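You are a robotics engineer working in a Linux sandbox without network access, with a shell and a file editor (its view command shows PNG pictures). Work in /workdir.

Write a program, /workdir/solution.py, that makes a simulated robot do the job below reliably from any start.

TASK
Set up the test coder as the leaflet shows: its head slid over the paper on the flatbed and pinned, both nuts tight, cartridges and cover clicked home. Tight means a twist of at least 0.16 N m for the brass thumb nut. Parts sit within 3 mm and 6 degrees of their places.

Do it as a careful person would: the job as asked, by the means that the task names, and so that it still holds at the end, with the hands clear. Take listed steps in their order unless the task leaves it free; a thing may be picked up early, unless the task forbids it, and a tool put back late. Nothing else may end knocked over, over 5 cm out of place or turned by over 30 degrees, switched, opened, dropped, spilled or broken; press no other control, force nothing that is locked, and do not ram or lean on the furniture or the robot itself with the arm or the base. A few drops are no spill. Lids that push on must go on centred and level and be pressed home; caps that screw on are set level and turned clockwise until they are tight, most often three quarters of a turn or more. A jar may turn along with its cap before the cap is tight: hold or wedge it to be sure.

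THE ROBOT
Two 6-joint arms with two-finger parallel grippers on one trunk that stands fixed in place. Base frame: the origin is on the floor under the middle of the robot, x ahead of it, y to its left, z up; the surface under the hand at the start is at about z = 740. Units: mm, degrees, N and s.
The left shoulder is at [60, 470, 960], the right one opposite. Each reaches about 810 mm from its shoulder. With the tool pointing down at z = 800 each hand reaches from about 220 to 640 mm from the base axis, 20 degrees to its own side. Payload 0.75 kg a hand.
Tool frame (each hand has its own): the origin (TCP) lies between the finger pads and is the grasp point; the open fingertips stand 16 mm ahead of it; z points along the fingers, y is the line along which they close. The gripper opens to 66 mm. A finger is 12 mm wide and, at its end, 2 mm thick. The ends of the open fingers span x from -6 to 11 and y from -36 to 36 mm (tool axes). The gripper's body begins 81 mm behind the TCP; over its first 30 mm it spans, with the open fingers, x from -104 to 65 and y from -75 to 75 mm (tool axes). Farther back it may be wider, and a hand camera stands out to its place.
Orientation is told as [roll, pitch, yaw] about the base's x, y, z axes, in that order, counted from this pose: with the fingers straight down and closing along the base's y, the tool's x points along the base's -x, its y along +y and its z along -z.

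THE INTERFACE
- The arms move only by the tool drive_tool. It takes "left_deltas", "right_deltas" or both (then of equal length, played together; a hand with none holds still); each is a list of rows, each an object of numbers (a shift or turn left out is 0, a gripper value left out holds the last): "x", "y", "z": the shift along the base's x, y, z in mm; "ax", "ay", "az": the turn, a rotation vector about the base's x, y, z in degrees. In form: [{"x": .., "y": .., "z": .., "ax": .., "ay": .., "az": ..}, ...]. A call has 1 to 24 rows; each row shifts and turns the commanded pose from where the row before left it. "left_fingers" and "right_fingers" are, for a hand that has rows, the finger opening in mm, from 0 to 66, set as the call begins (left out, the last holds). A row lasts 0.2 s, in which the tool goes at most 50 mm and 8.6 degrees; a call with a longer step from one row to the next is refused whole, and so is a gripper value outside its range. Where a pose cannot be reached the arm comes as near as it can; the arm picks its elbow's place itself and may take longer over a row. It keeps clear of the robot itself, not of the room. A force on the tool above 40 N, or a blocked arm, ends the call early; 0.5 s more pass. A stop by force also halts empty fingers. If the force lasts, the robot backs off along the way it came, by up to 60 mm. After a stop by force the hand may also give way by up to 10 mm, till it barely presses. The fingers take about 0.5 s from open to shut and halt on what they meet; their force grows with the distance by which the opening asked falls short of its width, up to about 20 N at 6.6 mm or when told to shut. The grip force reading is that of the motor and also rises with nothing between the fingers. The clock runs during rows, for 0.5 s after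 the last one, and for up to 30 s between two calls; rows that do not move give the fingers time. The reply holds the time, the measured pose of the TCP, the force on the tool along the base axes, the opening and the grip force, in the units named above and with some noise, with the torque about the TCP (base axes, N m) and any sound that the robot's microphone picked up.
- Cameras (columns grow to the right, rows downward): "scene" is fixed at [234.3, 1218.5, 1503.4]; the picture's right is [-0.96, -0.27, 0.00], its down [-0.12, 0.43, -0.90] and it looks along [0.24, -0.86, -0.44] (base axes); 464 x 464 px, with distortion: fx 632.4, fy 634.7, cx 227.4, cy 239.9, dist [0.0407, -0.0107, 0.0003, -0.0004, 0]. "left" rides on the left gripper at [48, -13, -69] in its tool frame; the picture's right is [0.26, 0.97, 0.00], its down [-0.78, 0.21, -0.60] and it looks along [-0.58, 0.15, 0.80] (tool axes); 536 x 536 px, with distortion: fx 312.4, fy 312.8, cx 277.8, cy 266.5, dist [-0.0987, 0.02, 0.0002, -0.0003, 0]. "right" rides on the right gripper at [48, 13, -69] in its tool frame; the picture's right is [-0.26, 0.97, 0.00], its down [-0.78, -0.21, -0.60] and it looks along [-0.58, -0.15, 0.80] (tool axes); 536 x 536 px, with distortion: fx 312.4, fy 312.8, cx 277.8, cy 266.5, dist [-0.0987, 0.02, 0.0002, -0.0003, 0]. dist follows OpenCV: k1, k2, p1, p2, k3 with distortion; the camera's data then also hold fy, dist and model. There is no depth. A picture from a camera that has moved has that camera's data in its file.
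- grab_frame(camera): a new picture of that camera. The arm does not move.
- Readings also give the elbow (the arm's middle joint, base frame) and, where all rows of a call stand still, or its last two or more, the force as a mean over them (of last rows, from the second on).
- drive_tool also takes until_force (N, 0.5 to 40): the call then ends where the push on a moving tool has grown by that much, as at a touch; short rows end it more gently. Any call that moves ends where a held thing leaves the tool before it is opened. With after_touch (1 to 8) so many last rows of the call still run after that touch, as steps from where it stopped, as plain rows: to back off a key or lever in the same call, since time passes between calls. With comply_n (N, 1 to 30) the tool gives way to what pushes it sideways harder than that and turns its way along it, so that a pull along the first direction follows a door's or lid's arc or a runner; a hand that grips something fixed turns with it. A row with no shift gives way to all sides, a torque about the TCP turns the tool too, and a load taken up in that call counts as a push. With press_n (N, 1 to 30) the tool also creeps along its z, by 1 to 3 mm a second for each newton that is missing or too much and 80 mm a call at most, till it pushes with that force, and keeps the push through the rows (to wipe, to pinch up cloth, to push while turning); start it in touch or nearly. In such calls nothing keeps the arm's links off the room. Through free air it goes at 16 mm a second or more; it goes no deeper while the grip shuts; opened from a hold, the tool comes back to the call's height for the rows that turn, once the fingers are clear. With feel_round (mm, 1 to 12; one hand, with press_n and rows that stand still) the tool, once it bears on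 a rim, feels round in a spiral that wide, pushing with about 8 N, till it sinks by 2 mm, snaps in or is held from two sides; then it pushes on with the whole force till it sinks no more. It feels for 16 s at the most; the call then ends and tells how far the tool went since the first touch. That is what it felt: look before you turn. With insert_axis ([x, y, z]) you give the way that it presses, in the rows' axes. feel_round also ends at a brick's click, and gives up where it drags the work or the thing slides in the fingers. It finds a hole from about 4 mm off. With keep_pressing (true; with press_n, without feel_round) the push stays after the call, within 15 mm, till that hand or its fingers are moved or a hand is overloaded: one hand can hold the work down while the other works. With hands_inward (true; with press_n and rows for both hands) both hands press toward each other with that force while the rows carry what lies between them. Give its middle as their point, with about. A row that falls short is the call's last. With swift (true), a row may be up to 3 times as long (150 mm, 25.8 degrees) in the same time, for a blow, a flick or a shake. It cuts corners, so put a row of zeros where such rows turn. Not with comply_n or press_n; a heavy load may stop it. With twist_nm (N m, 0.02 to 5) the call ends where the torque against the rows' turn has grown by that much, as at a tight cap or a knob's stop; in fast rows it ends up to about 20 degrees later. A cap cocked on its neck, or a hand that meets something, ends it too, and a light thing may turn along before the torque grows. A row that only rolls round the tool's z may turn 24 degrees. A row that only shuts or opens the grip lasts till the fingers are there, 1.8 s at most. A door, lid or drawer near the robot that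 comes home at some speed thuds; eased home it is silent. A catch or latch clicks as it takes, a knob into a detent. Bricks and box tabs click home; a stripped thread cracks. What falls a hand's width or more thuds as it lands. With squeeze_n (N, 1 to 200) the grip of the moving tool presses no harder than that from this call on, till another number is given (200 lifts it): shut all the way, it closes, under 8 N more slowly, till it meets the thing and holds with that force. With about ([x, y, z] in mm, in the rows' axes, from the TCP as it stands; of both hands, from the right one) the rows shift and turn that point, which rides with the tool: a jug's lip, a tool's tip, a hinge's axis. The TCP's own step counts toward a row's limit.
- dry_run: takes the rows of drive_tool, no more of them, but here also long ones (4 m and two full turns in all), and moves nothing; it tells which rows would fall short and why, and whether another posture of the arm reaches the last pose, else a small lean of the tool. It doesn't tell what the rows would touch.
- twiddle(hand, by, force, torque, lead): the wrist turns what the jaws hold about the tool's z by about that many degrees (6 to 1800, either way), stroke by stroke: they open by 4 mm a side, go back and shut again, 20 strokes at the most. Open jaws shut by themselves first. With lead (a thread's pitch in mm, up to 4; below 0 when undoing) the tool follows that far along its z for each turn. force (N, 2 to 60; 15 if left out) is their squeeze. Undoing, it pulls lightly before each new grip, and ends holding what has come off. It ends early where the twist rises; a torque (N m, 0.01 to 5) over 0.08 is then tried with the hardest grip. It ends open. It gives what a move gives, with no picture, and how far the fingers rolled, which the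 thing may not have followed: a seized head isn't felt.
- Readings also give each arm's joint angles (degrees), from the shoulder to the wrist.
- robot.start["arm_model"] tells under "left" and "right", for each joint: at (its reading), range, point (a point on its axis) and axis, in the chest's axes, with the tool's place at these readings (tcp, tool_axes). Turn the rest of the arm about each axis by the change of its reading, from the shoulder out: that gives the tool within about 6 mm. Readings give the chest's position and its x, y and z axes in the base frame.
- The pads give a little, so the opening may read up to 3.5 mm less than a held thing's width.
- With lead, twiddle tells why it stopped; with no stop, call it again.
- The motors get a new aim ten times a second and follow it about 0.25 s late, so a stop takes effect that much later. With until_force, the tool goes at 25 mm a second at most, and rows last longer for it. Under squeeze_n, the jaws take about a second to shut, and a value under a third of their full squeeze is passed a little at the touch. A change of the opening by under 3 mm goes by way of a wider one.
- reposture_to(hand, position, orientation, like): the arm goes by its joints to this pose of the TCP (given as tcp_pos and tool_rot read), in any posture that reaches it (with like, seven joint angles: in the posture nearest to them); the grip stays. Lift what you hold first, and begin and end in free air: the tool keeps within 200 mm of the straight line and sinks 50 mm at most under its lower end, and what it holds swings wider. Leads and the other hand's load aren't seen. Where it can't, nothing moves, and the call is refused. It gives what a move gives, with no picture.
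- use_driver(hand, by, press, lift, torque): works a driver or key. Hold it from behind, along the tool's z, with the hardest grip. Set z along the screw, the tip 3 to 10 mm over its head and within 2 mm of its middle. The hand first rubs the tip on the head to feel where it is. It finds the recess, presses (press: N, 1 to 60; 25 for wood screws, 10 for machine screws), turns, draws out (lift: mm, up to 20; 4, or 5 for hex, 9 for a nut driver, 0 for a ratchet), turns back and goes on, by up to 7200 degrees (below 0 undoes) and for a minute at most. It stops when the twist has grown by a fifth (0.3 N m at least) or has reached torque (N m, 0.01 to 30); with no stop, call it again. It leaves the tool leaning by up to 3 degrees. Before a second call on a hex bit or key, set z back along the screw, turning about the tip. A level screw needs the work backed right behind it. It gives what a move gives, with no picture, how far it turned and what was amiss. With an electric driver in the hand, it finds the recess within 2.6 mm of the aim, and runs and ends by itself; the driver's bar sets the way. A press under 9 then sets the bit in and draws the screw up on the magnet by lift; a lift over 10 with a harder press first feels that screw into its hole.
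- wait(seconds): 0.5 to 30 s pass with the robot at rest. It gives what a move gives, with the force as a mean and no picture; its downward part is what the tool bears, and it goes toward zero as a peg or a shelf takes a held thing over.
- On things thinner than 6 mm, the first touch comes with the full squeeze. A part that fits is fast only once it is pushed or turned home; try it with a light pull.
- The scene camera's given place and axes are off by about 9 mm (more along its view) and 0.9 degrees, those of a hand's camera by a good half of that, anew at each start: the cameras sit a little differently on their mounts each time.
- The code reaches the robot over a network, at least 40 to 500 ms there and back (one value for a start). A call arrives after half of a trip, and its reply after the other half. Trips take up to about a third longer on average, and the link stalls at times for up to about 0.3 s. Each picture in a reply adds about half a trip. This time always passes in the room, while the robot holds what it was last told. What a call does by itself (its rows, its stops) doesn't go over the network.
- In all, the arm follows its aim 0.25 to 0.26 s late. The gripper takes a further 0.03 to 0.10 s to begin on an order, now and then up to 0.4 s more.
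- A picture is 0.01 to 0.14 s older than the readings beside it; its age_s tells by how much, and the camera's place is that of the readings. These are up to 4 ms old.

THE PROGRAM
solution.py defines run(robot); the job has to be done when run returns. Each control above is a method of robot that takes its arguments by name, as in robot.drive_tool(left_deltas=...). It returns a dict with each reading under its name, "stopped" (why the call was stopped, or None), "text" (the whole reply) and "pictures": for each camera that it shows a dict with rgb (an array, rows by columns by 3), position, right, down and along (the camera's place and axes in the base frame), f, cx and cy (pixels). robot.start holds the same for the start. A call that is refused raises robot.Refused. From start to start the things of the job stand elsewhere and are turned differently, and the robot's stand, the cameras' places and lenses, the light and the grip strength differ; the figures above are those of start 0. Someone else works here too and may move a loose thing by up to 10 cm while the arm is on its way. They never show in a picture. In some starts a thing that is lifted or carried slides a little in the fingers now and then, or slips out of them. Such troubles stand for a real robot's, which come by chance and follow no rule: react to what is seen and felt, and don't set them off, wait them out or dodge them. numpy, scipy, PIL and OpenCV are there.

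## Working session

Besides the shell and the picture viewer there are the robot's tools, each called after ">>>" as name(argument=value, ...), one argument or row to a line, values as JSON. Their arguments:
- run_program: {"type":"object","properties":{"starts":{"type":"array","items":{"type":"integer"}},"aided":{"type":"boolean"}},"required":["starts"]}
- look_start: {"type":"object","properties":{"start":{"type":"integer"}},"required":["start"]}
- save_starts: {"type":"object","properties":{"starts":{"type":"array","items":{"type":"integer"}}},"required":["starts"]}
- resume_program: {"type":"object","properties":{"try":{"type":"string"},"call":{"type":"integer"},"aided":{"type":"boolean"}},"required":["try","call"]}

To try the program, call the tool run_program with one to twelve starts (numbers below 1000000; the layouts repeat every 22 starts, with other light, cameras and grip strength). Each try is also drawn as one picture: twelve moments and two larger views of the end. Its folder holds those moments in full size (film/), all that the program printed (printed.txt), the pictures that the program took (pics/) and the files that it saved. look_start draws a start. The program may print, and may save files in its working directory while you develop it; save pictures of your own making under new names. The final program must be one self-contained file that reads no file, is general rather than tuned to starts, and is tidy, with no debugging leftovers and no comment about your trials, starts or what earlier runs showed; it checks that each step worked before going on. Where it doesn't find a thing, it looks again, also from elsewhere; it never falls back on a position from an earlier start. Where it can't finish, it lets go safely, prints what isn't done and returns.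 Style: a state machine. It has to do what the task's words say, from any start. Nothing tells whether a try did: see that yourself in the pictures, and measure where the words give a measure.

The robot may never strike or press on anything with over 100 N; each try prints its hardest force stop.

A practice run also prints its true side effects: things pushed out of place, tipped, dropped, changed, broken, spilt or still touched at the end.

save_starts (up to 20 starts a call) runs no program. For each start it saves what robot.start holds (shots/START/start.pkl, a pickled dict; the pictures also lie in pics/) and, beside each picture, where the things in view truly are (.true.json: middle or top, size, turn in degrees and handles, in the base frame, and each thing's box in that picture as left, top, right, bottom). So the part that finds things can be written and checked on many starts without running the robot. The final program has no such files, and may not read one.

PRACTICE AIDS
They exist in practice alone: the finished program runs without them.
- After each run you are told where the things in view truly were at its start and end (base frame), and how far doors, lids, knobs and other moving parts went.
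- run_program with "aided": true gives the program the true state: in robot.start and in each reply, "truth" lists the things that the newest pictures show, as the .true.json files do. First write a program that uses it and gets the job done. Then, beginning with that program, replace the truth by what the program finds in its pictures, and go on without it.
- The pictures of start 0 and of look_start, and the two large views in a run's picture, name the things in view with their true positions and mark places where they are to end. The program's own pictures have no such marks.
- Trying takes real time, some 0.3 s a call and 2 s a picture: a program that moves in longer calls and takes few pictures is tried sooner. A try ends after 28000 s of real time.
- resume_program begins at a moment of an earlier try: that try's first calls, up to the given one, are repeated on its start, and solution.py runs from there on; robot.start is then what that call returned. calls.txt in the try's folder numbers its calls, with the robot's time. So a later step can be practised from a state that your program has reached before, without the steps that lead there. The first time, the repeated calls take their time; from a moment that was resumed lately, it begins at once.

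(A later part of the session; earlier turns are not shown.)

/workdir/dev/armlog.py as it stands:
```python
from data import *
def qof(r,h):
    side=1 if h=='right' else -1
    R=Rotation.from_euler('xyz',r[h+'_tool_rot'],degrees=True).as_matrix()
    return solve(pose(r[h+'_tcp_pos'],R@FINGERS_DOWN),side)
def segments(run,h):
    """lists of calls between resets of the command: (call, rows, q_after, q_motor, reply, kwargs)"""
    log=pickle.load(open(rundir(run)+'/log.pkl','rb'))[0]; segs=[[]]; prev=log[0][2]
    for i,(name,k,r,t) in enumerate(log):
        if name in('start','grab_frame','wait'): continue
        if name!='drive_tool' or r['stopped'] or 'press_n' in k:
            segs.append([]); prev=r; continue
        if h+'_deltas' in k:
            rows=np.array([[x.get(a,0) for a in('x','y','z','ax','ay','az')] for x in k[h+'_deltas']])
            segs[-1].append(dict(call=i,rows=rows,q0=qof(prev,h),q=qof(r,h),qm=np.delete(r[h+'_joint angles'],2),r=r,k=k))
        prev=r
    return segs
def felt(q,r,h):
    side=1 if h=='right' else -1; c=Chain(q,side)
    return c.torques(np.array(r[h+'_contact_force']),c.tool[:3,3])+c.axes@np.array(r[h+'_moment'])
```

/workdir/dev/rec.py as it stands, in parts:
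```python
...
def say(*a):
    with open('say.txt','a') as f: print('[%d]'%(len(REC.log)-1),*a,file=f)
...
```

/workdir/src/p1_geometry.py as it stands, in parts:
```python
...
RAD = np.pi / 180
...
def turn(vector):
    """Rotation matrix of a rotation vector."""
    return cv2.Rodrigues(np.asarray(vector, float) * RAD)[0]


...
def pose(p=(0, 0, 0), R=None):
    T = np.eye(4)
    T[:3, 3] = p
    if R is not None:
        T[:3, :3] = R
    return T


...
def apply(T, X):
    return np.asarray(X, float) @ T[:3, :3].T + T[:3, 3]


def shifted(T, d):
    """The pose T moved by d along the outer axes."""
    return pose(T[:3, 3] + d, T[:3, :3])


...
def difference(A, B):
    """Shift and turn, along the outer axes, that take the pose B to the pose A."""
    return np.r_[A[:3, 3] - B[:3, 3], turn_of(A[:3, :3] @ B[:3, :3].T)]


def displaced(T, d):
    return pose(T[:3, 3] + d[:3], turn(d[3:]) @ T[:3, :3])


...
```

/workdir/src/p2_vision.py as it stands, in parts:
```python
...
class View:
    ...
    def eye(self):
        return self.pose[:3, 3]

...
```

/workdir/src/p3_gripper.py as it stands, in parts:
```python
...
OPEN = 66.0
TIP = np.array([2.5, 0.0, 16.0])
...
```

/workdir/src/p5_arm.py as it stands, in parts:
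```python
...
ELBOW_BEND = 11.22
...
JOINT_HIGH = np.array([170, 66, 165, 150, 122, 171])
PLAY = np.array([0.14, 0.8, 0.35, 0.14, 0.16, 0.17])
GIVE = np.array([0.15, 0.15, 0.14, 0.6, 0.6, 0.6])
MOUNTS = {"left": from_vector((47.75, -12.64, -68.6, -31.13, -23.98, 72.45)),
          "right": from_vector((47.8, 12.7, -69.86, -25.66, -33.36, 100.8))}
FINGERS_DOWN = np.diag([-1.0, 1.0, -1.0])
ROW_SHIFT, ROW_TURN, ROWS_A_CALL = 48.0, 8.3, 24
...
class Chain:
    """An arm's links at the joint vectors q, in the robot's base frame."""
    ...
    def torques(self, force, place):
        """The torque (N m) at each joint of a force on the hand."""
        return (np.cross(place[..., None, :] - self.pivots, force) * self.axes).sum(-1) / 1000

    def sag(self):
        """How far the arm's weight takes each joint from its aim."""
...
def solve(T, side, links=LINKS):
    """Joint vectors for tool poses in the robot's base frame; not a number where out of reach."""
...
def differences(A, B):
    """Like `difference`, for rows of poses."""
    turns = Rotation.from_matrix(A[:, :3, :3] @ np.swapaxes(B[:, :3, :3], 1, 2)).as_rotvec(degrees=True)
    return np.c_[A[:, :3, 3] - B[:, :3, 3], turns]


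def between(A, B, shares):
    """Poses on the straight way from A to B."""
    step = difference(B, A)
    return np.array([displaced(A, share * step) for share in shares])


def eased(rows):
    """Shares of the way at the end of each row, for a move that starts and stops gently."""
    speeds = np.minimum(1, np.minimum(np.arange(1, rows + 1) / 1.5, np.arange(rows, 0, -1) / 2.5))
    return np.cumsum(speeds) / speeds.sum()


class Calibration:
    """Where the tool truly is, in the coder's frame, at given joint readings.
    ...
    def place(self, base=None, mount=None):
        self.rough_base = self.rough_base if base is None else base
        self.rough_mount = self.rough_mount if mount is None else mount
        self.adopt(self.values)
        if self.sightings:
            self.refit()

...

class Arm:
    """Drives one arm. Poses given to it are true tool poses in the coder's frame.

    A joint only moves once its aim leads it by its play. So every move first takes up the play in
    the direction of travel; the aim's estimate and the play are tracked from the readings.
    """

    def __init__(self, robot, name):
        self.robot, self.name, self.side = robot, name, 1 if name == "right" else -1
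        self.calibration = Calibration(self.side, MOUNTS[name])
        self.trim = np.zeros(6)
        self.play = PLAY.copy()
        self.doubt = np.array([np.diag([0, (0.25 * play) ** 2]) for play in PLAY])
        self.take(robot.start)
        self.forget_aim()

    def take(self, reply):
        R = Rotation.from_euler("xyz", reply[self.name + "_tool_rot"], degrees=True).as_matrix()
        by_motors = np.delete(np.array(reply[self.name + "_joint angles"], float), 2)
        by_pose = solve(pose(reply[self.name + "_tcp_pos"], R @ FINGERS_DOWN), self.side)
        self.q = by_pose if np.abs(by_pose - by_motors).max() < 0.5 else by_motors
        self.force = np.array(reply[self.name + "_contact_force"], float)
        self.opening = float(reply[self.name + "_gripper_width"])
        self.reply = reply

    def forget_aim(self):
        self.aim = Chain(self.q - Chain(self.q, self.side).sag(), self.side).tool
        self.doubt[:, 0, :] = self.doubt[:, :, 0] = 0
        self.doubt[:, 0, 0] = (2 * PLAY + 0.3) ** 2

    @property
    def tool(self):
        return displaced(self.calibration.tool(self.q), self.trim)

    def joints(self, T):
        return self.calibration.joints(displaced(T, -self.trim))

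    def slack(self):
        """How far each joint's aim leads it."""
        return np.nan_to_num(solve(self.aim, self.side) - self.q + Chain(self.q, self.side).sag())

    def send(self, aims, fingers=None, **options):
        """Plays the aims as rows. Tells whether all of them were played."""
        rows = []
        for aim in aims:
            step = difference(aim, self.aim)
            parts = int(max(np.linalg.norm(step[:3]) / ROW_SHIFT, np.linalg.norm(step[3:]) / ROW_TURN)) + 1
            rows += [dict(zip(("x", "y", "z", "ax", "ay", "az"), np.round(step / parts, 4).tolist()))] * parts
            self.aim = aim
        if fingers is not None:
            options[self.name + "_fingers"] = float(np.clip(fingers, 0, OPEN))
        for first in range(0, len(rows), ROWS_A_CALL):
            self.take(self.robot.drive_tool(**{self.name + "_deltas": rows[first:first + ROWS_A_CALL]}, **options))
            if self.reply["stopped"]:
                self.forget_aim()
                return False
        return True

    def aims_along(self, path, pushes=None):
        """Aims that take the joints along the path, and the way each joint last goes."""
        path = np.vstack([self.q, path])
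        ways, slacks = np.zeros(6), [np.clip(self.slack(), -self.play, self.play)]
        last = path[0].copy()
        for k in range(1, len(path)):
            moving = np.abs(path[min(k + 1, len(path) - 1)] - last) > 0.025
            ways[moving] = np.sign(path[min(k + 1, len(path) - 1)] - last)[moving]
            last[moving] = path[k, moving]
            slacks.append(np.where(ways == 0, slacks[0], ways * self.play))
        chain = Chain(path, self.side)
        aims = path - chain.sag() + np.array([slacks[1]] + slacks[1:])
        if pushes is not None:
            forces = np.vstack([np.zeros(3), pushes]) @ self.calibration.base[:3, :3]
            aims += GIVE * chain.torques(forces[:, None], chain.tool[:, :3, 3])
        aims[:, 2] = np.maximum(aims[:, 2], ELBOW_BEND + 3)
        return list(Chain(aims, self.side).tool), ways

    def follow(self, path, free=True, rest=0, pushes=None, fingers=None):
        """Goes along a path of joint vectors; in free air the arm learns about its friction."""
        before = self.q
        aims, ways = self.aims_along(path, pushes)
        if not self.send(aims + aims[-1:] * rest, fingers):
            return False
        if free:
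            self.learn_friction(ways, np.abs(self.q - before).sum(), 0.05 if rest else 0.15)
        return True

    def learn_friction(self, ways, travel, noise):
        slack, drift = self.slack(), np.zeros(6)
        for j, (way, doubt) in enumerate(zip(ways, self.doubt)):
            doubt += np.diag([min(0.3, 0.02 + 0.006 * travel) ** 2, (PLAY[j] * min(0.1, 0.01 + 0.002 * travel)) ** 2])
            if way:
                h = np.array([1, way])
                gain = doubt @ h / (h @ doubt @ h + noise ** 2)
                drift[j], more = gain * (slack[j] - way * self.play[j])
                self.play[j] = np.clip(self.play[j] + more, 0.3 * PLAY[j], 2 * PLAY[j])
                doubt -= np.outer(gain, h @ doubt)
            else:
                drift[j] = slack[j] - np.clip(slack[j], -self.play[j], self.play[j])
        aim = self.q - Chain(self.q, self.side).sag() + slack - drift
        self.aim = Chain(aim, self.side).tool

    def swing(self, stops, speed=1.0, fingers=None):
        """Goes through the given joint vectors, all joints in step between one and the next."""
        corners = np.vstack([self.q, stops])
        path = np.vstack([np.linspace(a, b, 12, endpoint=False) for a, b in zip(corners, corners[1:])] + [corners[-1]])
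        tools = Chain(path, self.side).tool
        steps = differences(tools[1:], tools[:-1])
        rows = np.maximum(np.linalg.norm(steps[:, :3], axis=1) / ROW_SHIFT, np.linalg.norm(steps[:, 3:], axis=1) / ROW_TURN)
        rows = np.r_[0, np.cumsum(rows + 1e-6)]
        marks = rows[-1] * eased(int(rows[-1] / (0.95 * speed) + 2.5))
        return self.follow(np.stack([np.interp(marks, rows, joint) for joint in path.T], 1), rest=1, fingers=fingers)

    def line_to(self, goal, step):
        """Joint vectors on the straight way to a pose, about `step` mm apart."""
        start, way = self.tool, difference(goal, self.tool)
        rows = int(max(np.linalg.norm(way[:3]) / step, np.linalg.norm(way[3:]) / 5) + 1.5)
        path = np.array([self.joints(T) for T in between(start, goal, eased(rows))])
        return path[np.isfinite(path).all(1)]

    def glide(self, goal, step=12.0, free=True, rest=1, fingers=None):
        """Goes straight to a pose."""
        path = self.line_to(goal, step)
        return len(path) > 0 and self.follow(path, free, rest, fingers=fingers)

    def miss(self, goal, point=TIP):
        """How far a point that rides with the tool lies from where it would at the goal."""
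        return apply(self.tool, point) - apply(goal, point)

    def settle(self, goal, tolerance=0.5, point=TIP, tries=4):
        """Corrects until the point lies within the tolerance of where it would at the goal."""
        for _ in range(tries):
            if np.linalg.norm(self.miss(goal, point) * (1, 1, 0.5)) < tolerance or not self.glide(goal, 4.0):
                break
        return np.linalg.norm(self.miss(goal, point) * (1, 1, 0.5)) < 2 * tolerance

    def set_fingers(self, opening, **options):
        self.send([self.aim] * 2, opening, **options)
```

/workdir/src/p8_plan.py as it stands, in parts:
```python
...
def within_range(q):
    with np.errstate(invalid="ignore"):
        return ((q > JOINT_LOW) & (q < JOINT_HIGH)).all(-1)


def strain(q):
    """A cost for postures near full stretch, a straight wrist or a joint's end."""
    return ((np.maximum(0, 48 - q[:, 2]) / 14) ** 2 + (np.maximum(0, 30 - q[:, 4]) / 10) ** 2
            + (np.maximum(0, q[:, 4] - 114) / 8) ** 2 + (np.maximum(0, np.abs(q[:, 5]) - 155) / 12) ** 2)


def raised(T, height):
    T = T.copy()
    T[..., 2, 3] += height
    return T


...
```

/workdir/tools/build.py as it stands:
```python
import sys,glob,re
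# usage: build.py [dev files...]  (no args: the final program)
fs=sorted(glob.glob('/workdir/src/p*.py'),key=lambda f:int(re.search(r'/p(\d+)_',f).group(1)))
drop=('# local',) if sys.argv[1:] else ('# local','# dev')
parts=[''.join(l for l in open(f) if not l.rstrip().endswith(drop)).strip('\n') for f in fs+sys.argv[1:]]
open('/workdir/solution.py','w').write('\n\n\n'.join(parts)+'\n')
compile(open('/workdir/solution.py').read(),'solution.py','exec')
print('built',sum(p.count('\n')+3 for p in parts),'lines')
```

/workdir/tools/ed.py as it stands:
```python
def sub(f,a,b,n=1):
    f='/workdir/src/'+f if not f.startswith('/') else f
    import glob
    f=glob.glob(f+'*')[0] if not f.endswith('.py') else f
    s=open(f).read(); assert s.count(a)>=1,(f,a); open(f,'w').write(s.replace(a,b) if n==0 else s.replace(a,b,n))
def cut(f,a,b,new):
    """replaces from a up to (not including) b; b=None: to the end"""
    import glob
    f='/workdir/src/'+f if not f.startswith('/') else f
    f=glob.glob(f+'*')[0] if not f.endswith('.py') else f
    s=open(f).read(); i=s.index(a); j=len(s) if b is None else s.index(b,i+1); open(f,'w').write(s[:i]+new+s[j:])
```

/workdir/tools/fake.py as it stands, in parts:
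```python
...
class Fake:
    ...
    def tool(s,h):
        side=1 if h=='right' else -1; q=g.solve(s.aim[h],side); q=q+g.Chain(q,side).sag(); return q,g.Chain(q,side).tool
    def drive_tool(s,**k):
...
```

```bash
cd /workdir && for s in 1 8; do echo == $s; grep -E "FIT|over2|in-5|seen|felt|down|rests" runs/013_start$s/say.txt | cut -c1-110 | awk '{printf "%s\n",$0}' | sed 's/  */ /g' | head -90; done | cut -c1-100
```

```text
== 1
[39] FIT paper guide cost 0.8 lean 8 q [ 55.9 58.7 47.9 -5.6 68.3 -123.7]
[46] over2 [ 0.3 -0.9 -0.5]
[47] in-5 [1.6 1.7 3.5] [-6.5 -9.2 3.9]
[48] seen [1.4 1.7 3.5]
[53] over2 [-0.2 -0.3 -1.8]
[54] in-5 [-0.9 -0.1 -1.7] [-1.4 -0.3 2.6]
[55] seen [-1.4 -0.7 -1.7]
[56] down [-0.5 0.3 -1.4] [-0.1 0.2 6.6] None
[59] rests [-0.2 0.6 -1.9]
[71] FIT paper guide cost 0.5 lean 7 q [ 47.8 39. 86.3 -5.7 49.9 -129.8]
[78] over2 [-0.6 -0.1 -1.1]
[79] in-5 [-1. -0.3 -0.4] [1.6 0.1 1.2]
[80] seen [-1.5 -0.7 -0.5]
[81] down [-0.1 0. -1. ] [-0.6 0.2 8.3] None
[84] rests [-0.5 0.1 -1.4]
[95] FIT thumb nut cost 0.5 lean 2 q [55.5 58.5 44.5 -0.7 75.6 54.3]
[101] over2 [ 0.6 0.1 -1.7]
[102] in-5 [-0. 0.8 3. ] [-6.2 -9.6 5.3]
[103] seen [-1.4 0.3 3.2]
[120] set down [ 0.7 -0.8 -0.5]
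[131] FIT thumb nut cost 0.3 lean 2 q [46.6 37. 85.8 1.2 55. 0. ]
[138] over2 [0.4 1.6 0.7]
[139] in-5 [0.4 0.6 2.8] [-2.4 -1.6 10.1]
[140] seen [-0.9 -0.7 2.7]
[152] FIT roller cost 0.4 lean 1 q [ 54.6 43.5 77.1 2.1 57.9 -37.8]
[159] over2 [-0.5 -1.7 -0. ]
[160] in-5 [ 0.3 -0.8 -0.2] [-0.9 -0.6 2. ]
[161] seen [-0.1 -1.8 0. ]
[162] down [ 0.9 -1.2 2.4] [-4. -7.7 12.9] None
[165] rests [ 0.6 -0.5 2.5]
[189] FIT lock pin cost 3.9 lean 50 q [ 50.3 48.2 62.4 -52.5 47.3 78.3]
[196] over2 [ 0.5 -0. -0.7]
[197] in-5 [ 1.3 -0.7 1.7] [ 1. -0.2 3.2]
[198] seen [ 1.7 -1.1 1.6]
[199] down [ 1.9 -0.6 -0.5] [0.9 1.9 3.3] None
[204] rests [ 2.1 -0.3 -0.5]
[216] FIT black cartridge cost 2.2 lean 24 q [ 45. 58.5 42.9 18.3 59.5 128.9]
[222] over2 [ 1.3 0.1 -2.6]
[223] in-5 [ 1.4 -0.9 3.4] [ 12.5 -11.6 1.3]
[224] seen [ 0.7 -0.8 3.3]
[229] over2 [-0.1 0.8 -0.7]
[230] in-5 [ 1.3 -1.5 3. ] [ 1.6 -1. 5.5]
[231] seen [ 0.5 -1. 3.1]
[236] over2 [ 0.1 0.2 -0.3]
[237] in-5 [ 0.9 -0. 2.6] [ 13. -13.5 -0.8]
[238] seen [0.4 0.5 2.6]
[241] felt [-0.1 0.8 14.2] time_s: 643.2
[242] down [ 0.1 -0.8 -0.3] [-9. 9.9 6.7] None
[247] rests [-0.6 -0.6 -0.6]
[259] FIT blue cartridge cost 2.9 lean 30 q [ 45.3 60.4 41.2 23.7 55.7 126.3]
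[267] over2 [ 0.4 -0. -0.9]
[268] in-5 [ 0.6 -0.8 3.2] [-7.5 7.7 1.2]
[269] seen [ 0.1 -0.8 2.9]
[274] over2 [-0.6 -0.8 2.2]
[275] in-5 [-0.4 0.9 0.3] [-2.3 2. 2.1]
[276] seen [-0.6 0.9 0.2]
[277] down [ 0.4 -1.7 5.9] [-2.6 2. 7.3] None
[282] rests [-0.1 0.5 1. ]
[297] set down [ 0.7 0.2 -1. ]
[308] FIT red cartridge cost 1.8 lean 14 q [ 38.7 47.7 61. 13.4 63. -58.7]
[314] over2 [-1. 0.5 0.1]
[315] in-5 [0.2 0.7 1.2] [2. 1.4 2.3]
[316] seen [-0.3 0.9 1.4]
[317] down [0.7 1.5 3.1] [-1. -1.9 8.1] None
[322] rests [0.3 1.6 0.8]
[334] FIT cover cost 2.1 lean 30 q [ 45.4 60.2 39.4 22.8 57.5 127.3]
[341] over2 [ 1.6 -0. 7.9]
[342] in-5 [-0.6 1. -5.6] [ 4.3 -4.5 1.7]
[343] seen [-0.6 1.2 -5.8]
[344] down [ 0.6 -1.3 -0.6] [ 7.7 -6.4 9.1] None
[349] rests [ 0.1 -0.9 -0.4]
[366] set down [-0.6 0.4 -0.6]
[378] FIT photo eye cost 1.1 lean 15 q [ 45. 58.2 41.1 10.3 67.9 132.3]
[384] over2 [-1.1 0.1 0.6]
[385] in-5 [0.4 0.4 2.1] [-2.3 2.6 2.2]
[386] seen [0.1 0.5 2.1]
[391] over2 [ 0.2 -1.5 1.8]
[392] in-5 [ 1. -0.6 2.8] [ 2.4 -2.7 2.1]
[393] seen [ 0.4 -0.8 2.8]
[398] over2 [-1.7 1.4 -2.6]
[399] in-5 [ 0.4 0.3 -1.8] [-10.6 9.8 -0.3]
[400] seen [ 0. -0.1 -1.6]
[401] down [ 1.4 -0.4 -0.3] [0.4 0.8 4.8] None
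[406] rests [ 0.7 1.1 -0.7]
== 8
[39] FIT paper guide cost 1.1 lean 15 q [ 65. 60.3 45.1 -11.5 67.2 -114.6]
[47] over2 [ 0.1 -0.9 -0.4]
[48] in-5 [-0.7 -0.9 -0.3] [-3.6 -8.4 2.5]
[49] seen [-1. -0.5 -0.5]
[50] down [ 0.5 0.5 -1. ] [1.7 5.9 7.5] None
[53] rests [ 0.1 0.8 -1. ]
[65] FIT paper guide cost 0.6 lean 1 q [53. 42.7 78.7 2.2 56.2 48.9]
[71] over2 [ 1.2 -0.8 -0.2]
[72] in-5 [ 0.8 -0.3 -0.4] [-0.8 -0.8 1.6]
[73] seen [ 0.7 0.2 -0.5]
[74] down [ 0.8 0.5 -0.4] [-0.9 -2.1 10.7] None
[77] rests [ 0.6 0.8 -0.1]
[92] set down [ 0.9 0.3 -0.1]
[103] FIT thumb nut cost 0.4 lean 3 q [56. 39.8 81.4 -4. 58.6 57.3]
[109] over2 [-0.8 1.1 -1. ]
[110] in-5 [-0.4 -0.2 3.3] [-1.1 0.6 10.2]
[111] seen [-0.4 -0.1 2.7]
[133] set down [ 2. -0.2 2. ]
[144] FIT thumb nut cost 0.3 lean 1 q [54.3 39.5 81. 4.2 58.4 49.2]
[150] over2 [-0.4 -0.3 -0.9]
[151] in-5 [-0.6 -0.2 2.7] [-0.8 -0.9 9. ]
[152] seen [-1.2 0.2 3.1]
[166] FIT roller cost 0.4 lean 1 q [ 62.3 46.4 71. 2.6 61.8 147.3]
[172] over2 [-1.9 -0.3 -1.7]
[173] in-5 [-1.1 -0.7 -1. ] [0.5 0.4 1.4]
[174] seen [-1.2 -1.1 -1.2]
[175] down [ 0.4 -1.2 2.1] [ -5.2 -11.3 10.6] None
[178] rests [ 0.1 -1.7 2.3]
[202] FIT lock pin cost 5.0 lean 59 q [ 59.4 49.9 65. -65.8 51.5 -85.8]
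[209] over2 [-0.3 -1.4 -1.9]
[210] in-5 [2.1 1.9 3.9] [-0.2 -0.3 2.1]
[211] seen [2.5 2.3 4.8]
[216] over2 [0.6 0.4 1.8]
[217] in-5 [ 0.5 -1.2 0.5] [-1.6 -3.5 2.2]
[218] seen [ 1. -0.5 1.2]
[219] down [ 1.1 0.3 -0.4] [2.1 2.1 3.4] None
[224] rests [ 1.7 0.9 -1.1]
[238] FIT black cartridge cost 0.7 lean 7 q [ 52. 52.8 50.6 -7.1 73.2 -126.5]
[244] over2 [ 0.6 0.7 -2.8]
[245] in-5 [-0.4 0.8 1.6] [-1.3 2.6 1.4]
[246] seen [-0.9 0.7 1.5]
[247] down [ 0.3 -0.6 4.4] [-0.6 -0.4 7.4] None
[252] rests [-2.7 0.1 0.2]
[264] FIT blue cartridge cost 1.4 lean 15 q [ 47.9 51.7 53.9 10. 64.9 133.7]
[270] over2 [ 0.7 -1.2 -0.1]
[271] in-5 [ 0.2 0.1 -1.3] [ 3.2 -3.7 2.4]
[272] seen [-0.2 0.1 -1.6]
[273] down [ 0.6 -0.8 3. ] [-3. 3.6 6.8] None
[278] rests [ 0.2 5.4 -0.6]
[290] FIT red cartridge cost 1.9 lean 15 q [ 49.5 56.8 44.2 9.1 68.9 136.4]
[297] over2 [-0.4 -1. 0.6]
[298] in-5 [-0. -0.1 -0.7] [-8. 7.8 0.9]
[299] seen [-0.3 0.1 -1.3]
[300] down [ 0.2 -1.5 4.1] [ 0.2 -0.9 8.4] None
[305] rests [0.1 4.7 0.6]
[317] FIT cover cost 0.4 lean 15 q [ 48.2 51.5 52.1 9.8 66.4 -45.6]
[324] over2 [0.2 0.1 0.8]
[325] in-5 [ 0.1 0.5 -1.1] [ 2.1 -2.2 2.3]
[326] seen [ 0.1 0.8 -1.1]
[327] down [ 0.4 -0.6 0. ] [ 4.9 -2.1 11.1] None
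[332] rests [ 0.3 -0.1 -0. ]
[349] set down [ 0.3 -2.5 0.1]
[360] FIT photo eye cost 0.4 lean 7 q [ 45.7 46.2 63.8 4.7 66.2 133.3]
[367] over2 [-0.3 0.1 0.1]
[368] in-5 [-0.3 -0.1 -0.3] [0.7 0.2 3. ]
[369] seen [-0.3 -0.4 -0.7]
[370] down [ 0.7 -1.1 0.2] [-5.1 6.3 6.3] None
[375] rests [ 0.9 -1.1 -0.3]
```

```bash
cd /workdir && cat > tools/t_drift2.py <<'EOF'
import sys; sys.path.insert(0,'/workdir/dev')
from armlog import *
np.set_printoptions(precision=2,suppress=True,linewidth=220,floatmode='fixed',sign=' ')
run=sys.argv[1]; h='left'; side=-1
seg=segments(run,h)[0]; q=seg[0]['q0']; aim=Chain(q-Chain(q,side).sag(),side).tool
for c in seg:
    A=[]
    for r in c['rows']: aim=displaced(aim,r); A.append(solve(aim,side))
    if int(sys.argv[2])<=c['call']<=int(sys.argv[3]): print('%3d %2d'%(c['call'],len(c['rows'])),c['qm'],c['q']-c['qm'],'pre',A[0]-A[-1],c['r']['left_contact_force'],c['r']['left_moment'])
print(seg[20]['r']['text'])
print(seg[20]['k'])
EOF
timeout 100 python3 tools/t_drift2.py 015_start8 20 46
```

```text
 20  6 [47.70 44.90 45.50 -0.10 89.60 27.50] [ 0.01 -0.01 -0.11 -0.03  0.08  0.01] pre [ 0.54 -0.00  0.00 -0.46 -0.27  0.30] [-2.4, 3.5, -0.5] [0.06, -0.01, -0.01]
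 21  6 [47.70 44.90 45.50 -0.10 89.10 27.60] [-0.03 -0.05  0.03 -0.09 -0.05  0.07] pre [ 0.21 -0.00  0.00 -0.09  0.18 -0.05] [-2.9, 3.0, 0.3] [-0.07, -0.16, 0.01]
 22  6 [ 47.60  44.90  45.80   0.10  89.30  27.60] [ 0.01 -0.08  0.11 -0.01 -0.07  0.01] pre [ 0.09 -0.00  0.00 -0.14 -0.06 -0.15] [-2.6, 3.0, -1.5] [-0.08, -0.15, -0.02]
 23  6 [ 47.60  44.90  45.70   0.00  89.40  27.60] [ 0.04  0.02  0.02 -0.00 -0.04  0.14] pre [-0.42  0.00 -0.00 -0.20 -0.21  0.09] [-5.2, 6.7, -2.2] [-0.08, -0.16, -0.03]
 24  6 [ 47.80  44.90  45.90   0.00  89.30  27.70] [-0.02 -0.01  0.09 -0.04 -0.04  0.08] pre [ 0.51 -0.00 -0.00  0.28  0.11  0.48] [-7.0, 7.7, -1.6] [-0.09, -0.18, 0.02]
 25  6 [ 47.70  44.90  45.90   0.00  89.30  27.50] [-0.03  0.04  0.05 -0.04 -0.05  0.07] pre [ 0.20 -0.00  0.00 -0.01 -0.32 -0.42] [-6.3, 6.4, -0.9] [-0.09, -0.2, -0.03]
 26  6 [47.80 45.00 45.30 -0.20 89.30 27.80] [-0.02 -0.10  0.17  0.05 -0.16  0.08] pre [ 0.01 -0.00  0.00  0.29  0.03 -0.40] [1.5, -1.2, 1.5] [-0.09, -0.13, 0.02]
 27  6 [ 47.60  45.00  45.70   0.10  88.90  27.50] [ 0.01 -0.13  0.18 -0.11 -0.09  0.01] pre [ 0.50 -0.00  0.00  0.37 -0.42  0.27] [4.0, -5.7, 2.4] [0.0, -0.12, 0.05]
 28  6 [47.70 45.00 45.70 -0.20 89.00 27.60] [ 0.05 -0.11  0.21  0.01 -0.15  0.05] pre [-0.34  0.00 -0.00  0.36 -0.12  0.54] [0.9, -1.1, 0.8] [-0.09, -0.15, 0.04]
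 29  9 [47.70 45.00 45.50 -0.20 89.70 27.70] [ 0.05 -0.04  0.10 -0.07 -0.12  0.15] pre [ 0.14  0.00 -0.00 -0.21 -0.12  0.51] [-8.3, 10.0, -2.8] [-0.11, -0.14, -0.02]
 30  9 [47.70 45.00 45.60 -0.20 89.40 27.80] [ 0.05  0.07 -0.12 -0.02  0.05  0.05] pre [-0.32  0.00 -0.00 -0.15  0.16 -0.14] [-0.8, 1.3, -0.5] [-0.03, -0.13, -0.03]
 31  9 [47.60 45.00 46.00 -0.20 89.20 27.60] [ 0.03 -0.06  0.08  0.07 -0.04  0.03] pre [-0.13 -0.00 -0.00 -0.01  0.53 -0.25] [-1.7, 3.2, -0.4] [-0.09, -0.16, -0.01]
 32  9 [47.70 45.00 45.90 -0.10 89.30 27.70] [-0.04 -0.13  0.27 -0.03 -0.16 -0.04] pre [ 0.27 -0.00  0.00  0.44 -0.54 -0.23] [-3.9, 4.8, -1.6] [-0.07, -0.19, 0.04]
 33  9 [ 47.70  45.00  45.80   0.00  89.40  27.80] [-0.06 -0.09  0.22 -0.04 -0.20  0.04] pre [ 0.54 -0.00  0.00  0.11  0.34  0.15] [-4.6, 6.2, -1.3] [-0.08, -0.19, 0.0]
 34  9 [ 47.60  45.00  45.80   0.00  89.10  27.60] [-0.02 -0.01  0.07  0.04 -0.10  0.08] pre [-0.15  0.00  0.00 -0.06 -0.14 -0.03] [4.3, -4.4, 1.2] [0.12, 0.04, -0.01]
 35  9 [47.70 45.00 45.80 -0.10 89.40 27.60] [-0.02 -0.04  0.08  0.06 -0.11  0.08] pre [-0.40  0.00 -0.00 -0.12  0.33  0.12] [-4.3, 6.1, -1.9] [-0.06, -0.15, -0.02]
 36  9 [47.70 45.00 45.60 -0.20 89.50 27.70] [ 0.02 -0.01  0.10  0.07 -0.01  0.02] pre [ 0.39 -0.00  0.00 -0.23  0.32 -0.28] [-4.5, 4.1, -1.8] [-0.1, -0.2, -0.04]
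 37  9 [47.70 45.00 45.70 -0.10 89.00 27.80] [-0.04  0.01 -0.01 -0.04  0.04  0.07] pre [-0.46  0.00 -0.00  0.29  0.03  0.13] [2.9, -2.4, 0.4] [0.0, -0.08, -0.04]
 38 15 [47.80 45.00 45.70 -0.30 89.30 27.70] [-0.05 -0.03  0.06 -0.06 -0.07  0.06] pre [-0.50  0.00 -0.00  0.07 -0.38  0.52] [2.6, -1.0, 1.2] [-0.01, -0.09, 0.02]
 39 15 [47.70 45.00 45.70 -0.10 89.30 27.80] [-0.04 -0.03  0.09  0.01 -0.02 -0.04] pre [-0.37  0.00  0.00  0.24 -0.25 -0.42] [-1.6, 1.5, -0.8] [-0.1, -0.2, 0.0]
 40 15 [ 47.70  45.00  45.70   0.00  89.70  27.60] [ 0.01  0.04 -0.05 -0.04 -0.03  0.11] pre [-0.49  0.00 -0.00  0.04 -0.05  0.52] [-7.4, 8.2, -2.8] [-0.09, -0.16, -0.03]
 41 15 [47.70 45.00 45.70 -0.10 89.50 27.80] [ 0.03  0.04 -0.09 -0.03  0.03  0.03] pre [ 0.49 -0.00  0.00  0.38  0.49 -0.55] [2.6, -2.4, 0.8] [0.08, -0.05, 0.0]
 42 15 [47.80 45.00 45.90 -0.10 89.40 27.80] [-0.05 -0.03  0.07  0.02 -0.07  0.05] pre [-0.41  0.00 -0.00  0.11 -0.27 -0.27] [-1.4, 0.7, -1.0] [-0.02, -0.07, 0.03]
 43 15 [47.80 45.00 46.10 -0.10 89.20 27.80] [-0.01 -0.15  0.17 -0.03 -0.14 -0.01] pre [-0.23 -0.00  0.00  0.17  0.12 -0.53] [5.7, -6.9, 0.1] [0.11, 0.06, 0.03]
 44 15 [ 47.80  45.00  45.90   0.10  89.30  27.60] [-0.03 -0.15  0.26 -0.01 -0.13  0.06] pre [-0.08 -0.00  0.00 -0.12 -0.54 -0.48] [-0.4, 0.8, -0.9] [-0.12, -0.2, 0.01]
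 45 15 [47.90 45.00 45.70 -0.30 89.60 27.90] [-0.02 -0.00 -0.09 -0.01  0.06  0.08] pre [-0.31 -0.00  0.00  0.42 -0.21 -0.55] [4.2, -4.2, 1.9] [0.08, 0.03, -0.01]
 46 15 [47.90 44.90 46.10 -0.10 89.60 27.80] [ 0.02 -0.07  0.16 -0.07 -0.15  0.12] pre [ 0.35 -0.00  0.00  0.50  0.28 -0.19] [0.5, -0.8, 1.0] [0.07, -0.03, -0.01]
time_s: 45.5
left_tcp_pos: [434.8, 59.5, 929.0]
left_tool_rot: [-0.1, -0.6, -20.0]
left_contact_force: [-2.9, 3.0, 0.3]
left_moment: [-0.07, -0.16, 0.01]
left_gripper_width: 65.9
left_grip_force: 0.0
left_joint angles: [47.7, 44.9, 0.0, 45.5, -0.1, 89.1, 27.6]
left_elbow: [231.2, 280.6, 1132.3]
right_tcp_pos: [323.7, -139.3, 1001.8]
right_tool_rot: [-0.6, 0.6, 0.2]
right_contact_force: [0.5, 0.9, 0.1]
right_moment: [0.01, 0.04, 0.01]
right_gripper_width: 65.9
right_grip_force: 0.1
right_joint angles: [51.4, 13.6, 0.0, 83.3, 0.1, 84.0, 51.1]
right_elbow: [141.8, -367.0, 1236.4]
left joints allow a turn about the tool's z of: [200.0, -140.0]
chest position: [0.0, 0.1, 960.0]
chest axes: [[1.0, 0.0, 0.0], [0.0, 1.0, 0.0], [0.0, 0.0, 1.0]]
{'left_deltas': [{'x': -1.7522, 'y': -0.7112, 'z': -0.0136, 'ax': 0.1949, 'ay': 0.0596, 'az': -0.2629}, {'x': 0.0, 'y': 0.0, 'z': 0.0, 'ax': 0.0, 'ay': 0.0, 'az': 0.0}, {'x': 12.4804, 'y': 6.2448, 'z': 0.1194, 'ax': -0.2575, 'ay': -1.3477, 'az': 0.2143}, {'x': 0.0, 'y': 0.0, 'z': 0.0, 'ax': 0.0, 'ay': 0.0, 'az': 0.0}, {'x': -10.7282, 'y': -5.5336, 'z': -0.1058, 'ax': 0.0596, 'ay': 1.2883, 'az': 0.0465}, {'x': 0.0, 'y': 0.0, 'z': 0.0, 'ax': 0.0, 'ay': 0.0, 'az': 0.0}]}
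```

```bash
cd /workdir && cat > tools/t_play.py <<'EOF'
import sys,glob,os; sys.path.insert(0,'/workdir/dev')
from armlog import *
np.set_printoptions(precision=2,suppress=True,linewidth=220,floatmode='fixed',sign=' ')
rows=[]
for run in sorted(os.path.basename(p) for p in glob.glob('runs/01[1-4]_*')):
  for h in ('left','right'):
    side=1 if h=='right' else -1
    for seg in segments(run,h):
        if len(seg)<3: continue
        q=seg[0]['q0']; aim=Chain(q-Chain(q,side).sag(),side).tool; prev=None
        for c in seg:
            A=[solve(aim,side)]
            for r in c['rows']: aim=displaced(aim,r); A.append(solve(aim,side))
            A=np.array(A); sag=Chain(c['q'],side).sag(); s=A[-1]-c['q']+sag
            # last direction of each joint: aim travel since the last extreme
            way=np.zeros(6)
            for j in range(6):
                d=A[-1,j]-A[:,j]; 
                last=np.sign(d[np.abs(d)>1e-3][-1]) if (np.abs(d)>1e-3).any() else 0
                k=len(d)-1
                while k>0 and (A[k,j]-A[k-1,j])*last>=-1e-3: k-=1
                if abs(d[k])>2*PLAY[j]+0.6 and abs(c['q'][j]-c['q0'][j])>0.3: way[j]=last
            free=Chain(c['q'],side).tool[2,3]>860 and c['r'][h+'_contact_force'][2]<5
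            rest=np.abs(c['rows'][-1]).max()<1e-6
            cur=(s,way*free*rest,sag/GIVE,c['q'])
            if prev is not None:
                for j in range(6):
                    if prev[1][j] and cur[1][j]: rows.append((run,h,j,prev[1][j],cur[1][j],s[j]-prev[0][j],prev[2][j],cur[2][j],np.abs(cur[3]-prev[3]).max()))
            prev=cur
R=np.array([r[2:] for r in rows],float); names=np.array([r[0]+r[1][0] for r in rows])
for j in range(6):
    m=(R[:,0]==j)&np.isfinite(R).all(1); X=R[m]
    A=np.c_[X[:,2]-X[:,1],X[:,2]*abs(X[:,5])-X[:,1]*abs(X[:,4]),X[:,5]-X[:,4]]
    if j in(0,5): A=A[:,:1]
    w=np.ones(len(X))
    for _ in range(10):
        c=np.linalg.lstsq(A*w[:,None],X[:,3]*w,rcond=None)[0]; e=X[:,3]-A@c; w=1/np.sqrt(1+(e/0.3)**2)
    rev=X[:,1]!=X[:,2]
    print(j,len(X),rev.sum(),c*[1,10,10][:len(c)],'torque',np.percentile(abs(X[:,5]),(5,50,95)),'mad rev %.2f same %.2f'%(1.48*np.median(abs(e[rev])),1.48*np.median(abs(e[~rev]))))
    print('   per run',np.array([np.median((X[:,3]/(X[:,2]-X[:,1]+1e-9))[rev&(names[m]==n)]) for n in sorted(set(names)) if (rev&(names[m]==n)).sum()>4]))
EOF
timeout 300 python3 tools/t_play.py
```

```text
0 179 102 [ 0.09] torque [ 0.00  0.00  0.00] mad rev 0.19 same 0.23
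   per run [ 0.15 -0.01  0.07  0.08  0.12  0.02  0.13]
1 148 102 [-0.03  1.13  0.54] torque [ 4.31  6.74  8.44] mad rev 0.33 same 0.48
   per run [ 0.64  0.59  0.74  0.91  0.85  0.74  0.41  0.93]
2 194 124 [ 0.66 -0.63 -2.46] torque [ 3.49  3.64  3.74] mad rev 0.59 same 0.62
   per run [ 0.47  0.42  0.09  0.35  0.58  0.66  0.44 -0.05  0.50  0.69  0.47  0.51  0.55]
3 113 70 [ 0.13  5.81 -0.11] torque [ 0.04  0.12  0.16] mad rev 0.19 same 0.26
   per run [ 0.24]
4 195 120 [ 0.19 -2.40  5.35] torque [ 0.00  0.04  0.15] mad rev 0.44 same 0.39
   per run [ 0.06 -0.04  0.27  0.24  0.19  0.11  0.17 -0.04  0.24]
5 194 95 [ 0.18] torque [ 0.00  0.00  0.00] mad rev 0.22 same 0.36
   per run [ 0.23  0.13  0.16  0.21  0.14  0.22]
```

```bash
cd /workdir && PYTHONPATH=tools python3 - <<'EOF'
from ed import *
cut('p5_','class Arm:',None,'''class Arm:
    """Drives one arm. Poses given to it are true tool poses in the coder's frame.

    A joint only moves once its aim leads it by its play. So every move first takes up the play in
    the direction of travel, and the estimate of the aim is corrected by how the joints follow it.
    """

    def __init__(self, robot, name):
        self.robot, self.name, self.side = robot, name, 1 if name == "right" else -1
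        self.calibration = Calibration(self.side, MOUNTS[name])
        self.trim = np.zeros(6)
        self.take(robot.start)
        self.forget_aim()

    def take(self, reply):
        R = Rotation.from_euler("xyz", reply[self.name + "_tool_rot"], degrees=True).as_matrix()
        by_motors = np.delete(np.array(reply[self.name + "_joint angles"], float), 2)
        by_pose = solve(pose(reply[self.name + "_tcp_pos"], R @ FINGERS_DOWN), self.side)
        self.q = by_pose if np.abs(by_pose - by_motors).max() < 0.5 else by_motors
        self.force = np.array(reply[self.name + "_contact_force"], float)
        self.opening = float(reply[self.name + "_gripper_width"])
        self.reply = reply

    def forget_aim(self):
        self.aim = Chain(self.q - Chain(self.q, self.side).sag(), self.side).tool
        self.doubt = (2 * PLAY + 0.3) ** 2
        self.ways = np.zeros(6)

    @property
    def tool(self):
        return displaced(self.calibration.tool(self.q), self.trim)

    def joints(self, T):
        return self.calibration.joints(displaced(T, -self.trim))

    def slack(self):
        """How far each joint's aim leads it."""
        return np.nan_to_num(solve(self.aim, self.side) - self.q + Chain(self.q, self.side).sag())

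    def send(self, aims, fingers=None, **options):
        """Plays the aims as rows. Tells whether all of them were played."""
        rows = []
        for aim in aims:
            step = difference(aim, self.aim)
            parts = int(max(np.linalg.norm(step[:3]) / ROW_SHIFT, np.linalg.norm(step[3:]) / ROW_TURN)) + 1
            rows += [dict(zip(("x", "y", "z", "ax", "ay", "az"), np.round(step / parts, 4).tolist()))] * parts
            self.aim = aim
        if fingers is not None:
            options[self.name + "_fingers"] = float(np.clip(fingers, 0, OPEN))
        for first in range(0, len(rows), ROWS_A_CALL):
            self.take(self.robot.drive_tool(**{self.name + "_deltas": rows[first:first + ROWS_A_CALL]}, **options))
            if self.reply["stopped"]:
                self.forget_aim()
                return False
        return True

    def aims_along(self, path, pushes=None):
        """Aims that take the joints along the path, and the way each joint last goes."""
        path = np.vstack([self.q, path])
        ways, slacks = np.zeros(6), []
        last = path[0].copy()
        for k in range(1, len(path)):
            ahead = path[min(k + 1, len(path) - 1)] - last
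            moving = np.abs(ahead) > 0.025
            ways[moving], last[moving] = np.sign(ahead[moving]), path[k, moving]
            slacks.append(ways * PLAY)
        chain = Chain(path, self.side)
        aims = path - chain.sag() + np.array(slacks[:1] + slacks)
        if pushes is not None:
            forces = np.vstack([np.zeros(3), pushes]) @ self.calibration.base[:3, :3]
            aims += GIVE * chain.torques(forces[:, None], chain.tool[:, :3, 3])
        aims[:, 2] = np.maximum(aims[:, 2], ELBOW_BEND + 3)
        return list(Chain(aims, self.side).tool), ways

    def follow(self, path, free=True, rest=0, pushes=None, fingers=None):
        """Goes along a path of joint vectors; in free air the arm learns where its aim is."""
        before = self.q
        aims, ways = self.aims_along(path, pushes)
        if not self.send(aims + aims[-1:] * rest, fingers):
            return False
        self.doubt += np.minimum(0.4, 0.05 + 0.01 * np.abs(self.q - before).sum()) ** 2 + (0.2 * PLAY * (ways - self.ways)) ** 2
        self.ways = np.where(ways == 0, self.ways, ways)
        if free:
            self.correct_aim(ways, before)
        return True

    def correct_aim(self, ways, before):
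        """A joint that has moved trails its aim by its play, and none trails it by more."""
        slack, moved = self.slack(), self.q - before
        ways = np.where(ways == 0, np.sign(moved) * (np.abs(moved) > SCATTER), ways)
        trailing = np.where(ways == 0, np.clip(slack, -PLAY, PLAY), ways * PLAY)
        gain = self.doubt / (self.doubt + SCATTER ** 2)
        self.doubt *= 1 - gain * np.abs(ways)
        self.aim = Chain(self.q - Chain(self.q, self.side).sag() + slack + gain * (trailing - slack), self.side).tool

    def swing(self, stops, speed=1.0, fingers=None):
        """Goes through the given joint vectors, all joints in step between one and the next."""
        corners = np.vstack([self.q, stops])
        path = np.vstack([np.linspace(a, b, 12, endpoint=False) for a, b in zip(corners, corners[1:])] + [corners[-1]])
        tools = Chain(path, self.side).tool
        steps = differences(tools[1:], tools[:-1])
        rows = np.maximum(np.linalg.norm(steps[:, :3], axis=1) / ROW_SHIFT, np.linalg.norm(steps[:, 3:], axis=1) / ROW_TURN)
        rows = np.r_[0, np.cumsum(rows + 1e-6)]
        marks = rows[-1] * eased(int(rows[-1] / (0.95 * speed) + 2.5))
        return self.follow(np.stack([np.interp(marks, rows, joint) for joint in path.T], 1), rest=1, fingers=fingers)

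    def path_through(self, tools, point=TIP):
        """Joint vectors for tool poses. On a short way the wrist stands in for the coarse joints."""
        path = np.array([self.joints(T) for T in tools])
        path = path[np.isfinite(path).all(1)]
        chain = self.calibration.chain(self.q)
        slopes = np.c_[np.cross(chain.axes, apply(chain.tool, point) - chain.pivots) * RAD, 0.3 * chain.axes].T
        for fine in self.FINE_SETS:
            steps = (path - self.q) @ slopes.T
            spared = steps @ np.linalg.pinv(slopes * fine).T
            if len(path) and np.linalg.norm(spared @ slopes.T - steps, axis=1).max() < 0.3 * self.LEAN_ALLOWED:
                return self.q + spared
        return path

    FINE_SETS = ((0, 1, 0, 1, 1, 1), (1, 1, 0, 1, 1, 1))
    LEAN_ALLOWED = 0.9

    def line_to(self, goal, step):
        """Tool poses on the straight way to a pose, about `step` mm apart."""
        way = difference(goal, self.tool)
        return between(self.tool, goal, eased(int(max(np.linalg.norm(way[:3]) / step, np.linalg.norm(way[3:]) / 5) + 1.5)))

    def glide(self, goal, step=12.0, free=True, rest=1, fingers=None, point=TIP):
        """Goes straight to a pose."""
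        path = self.path_through(self.line_to(goal, step), point)
        return len(path) > 0 and self.follow(path, free, rest, fingers=fingers)

    def miss(self, goal, point=TIP):
        """How far a point that rides with the tool lies from where it would at the goal."""
        return apply(self.tool, point) - apply(goal, point)

    def settle(self, goal, tolerance=0.5, point=TIP, tries=4):
        """Corrects until the point lies within the tolerance of where it would at the goal."""
        for _ in range(tries):
            if np.linalg.norm(self.miss(goal, point) * (1, 1, 0.5)) < tolerance or not self.glide(goal, 4.0, point=point):
                break
        return np.linalg.norm(self.miss(goal, point) * (1, 1, 0.5)) < 2 * tolerance

    def set_fingers(self, opening, **options):
        self.send([self.aim] * 2, opening, **options)
''')
sub('p5_','PLAY = np.array([0.14, 0.8, 0.35, 0.14, 0.16, 0.17])','PLAY = np.array([0.12, 0.74, 0.42, 0.16, 0.16, 0.17])\nSCATTER = np.array([0.08, 0.14, 0.25, 0.11, 0.16, 0.11])')
EOF
cat > dev/x_servo.py <<'EOF'
def main(robot):
    np.set_printoptions(precision=2,suppress=True,linewidth=200,floatmode='fixed',sign=' ')
    arm=Arm(robot,'left'); rng=np.random.default_rng(int(robot.start['left_tcp_pos'][0]*10))
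    arm.calibration.place(np.eye(4))
    V={'full':(),'noelbow':((1,1,0,1,1,1),),'wrist':((0,1,0,1,1,1),(1,1,0,1,1,1))}
    R={k:[] for k in V}
    for i in range(30):
        name=list(V)[i%3]; arm.FINE_SETS=V[name]
        if i%3==0:
            while True:
                T=pose((rng.uniform(380,520),rng.uniform(20,250),rng.uniform(890,910)),turn((0,0,rng.uniform(-50,10)))@turn((0,rng.uniform(-25,0),0))@FINGERS_DOWN)
                q=solve(T,-1)
                if within_range(q) and strain(q[None])[0]<0.5: break
        arm.swing([arm.joints(shifted(T,rng.uniform(-30,30,3)+(0,0,70)))])
        out=[]
        for h,step in ((25,12),(10,5),(6,4),(3,4),(0,2),(0,4),(0,4),(-3,2)):
            G=raised(T,h); arm.glide(G,step); out.append(np.r_[arm.miss(G),np.linalg.norm(difference(arm.tool,G)[3:])])
        R[name].append(out)
    for k,v in R.items():
        v=np.array(v); say('%-8s'%k,'lat',np.sqrt((v[:,:,:2]**2).sum(2).mean(0)),'\n          z',np.sqrt((v[:,:,2]**2).mean(0)),'\n      zmean',v[:,:,2].mean(0),'\n       tilt',v[:,:,3].mean(0))
EOF
python3 tools/build.py dev/rec.py dev/x_servo.py
```

```text
built 2221 lines
```

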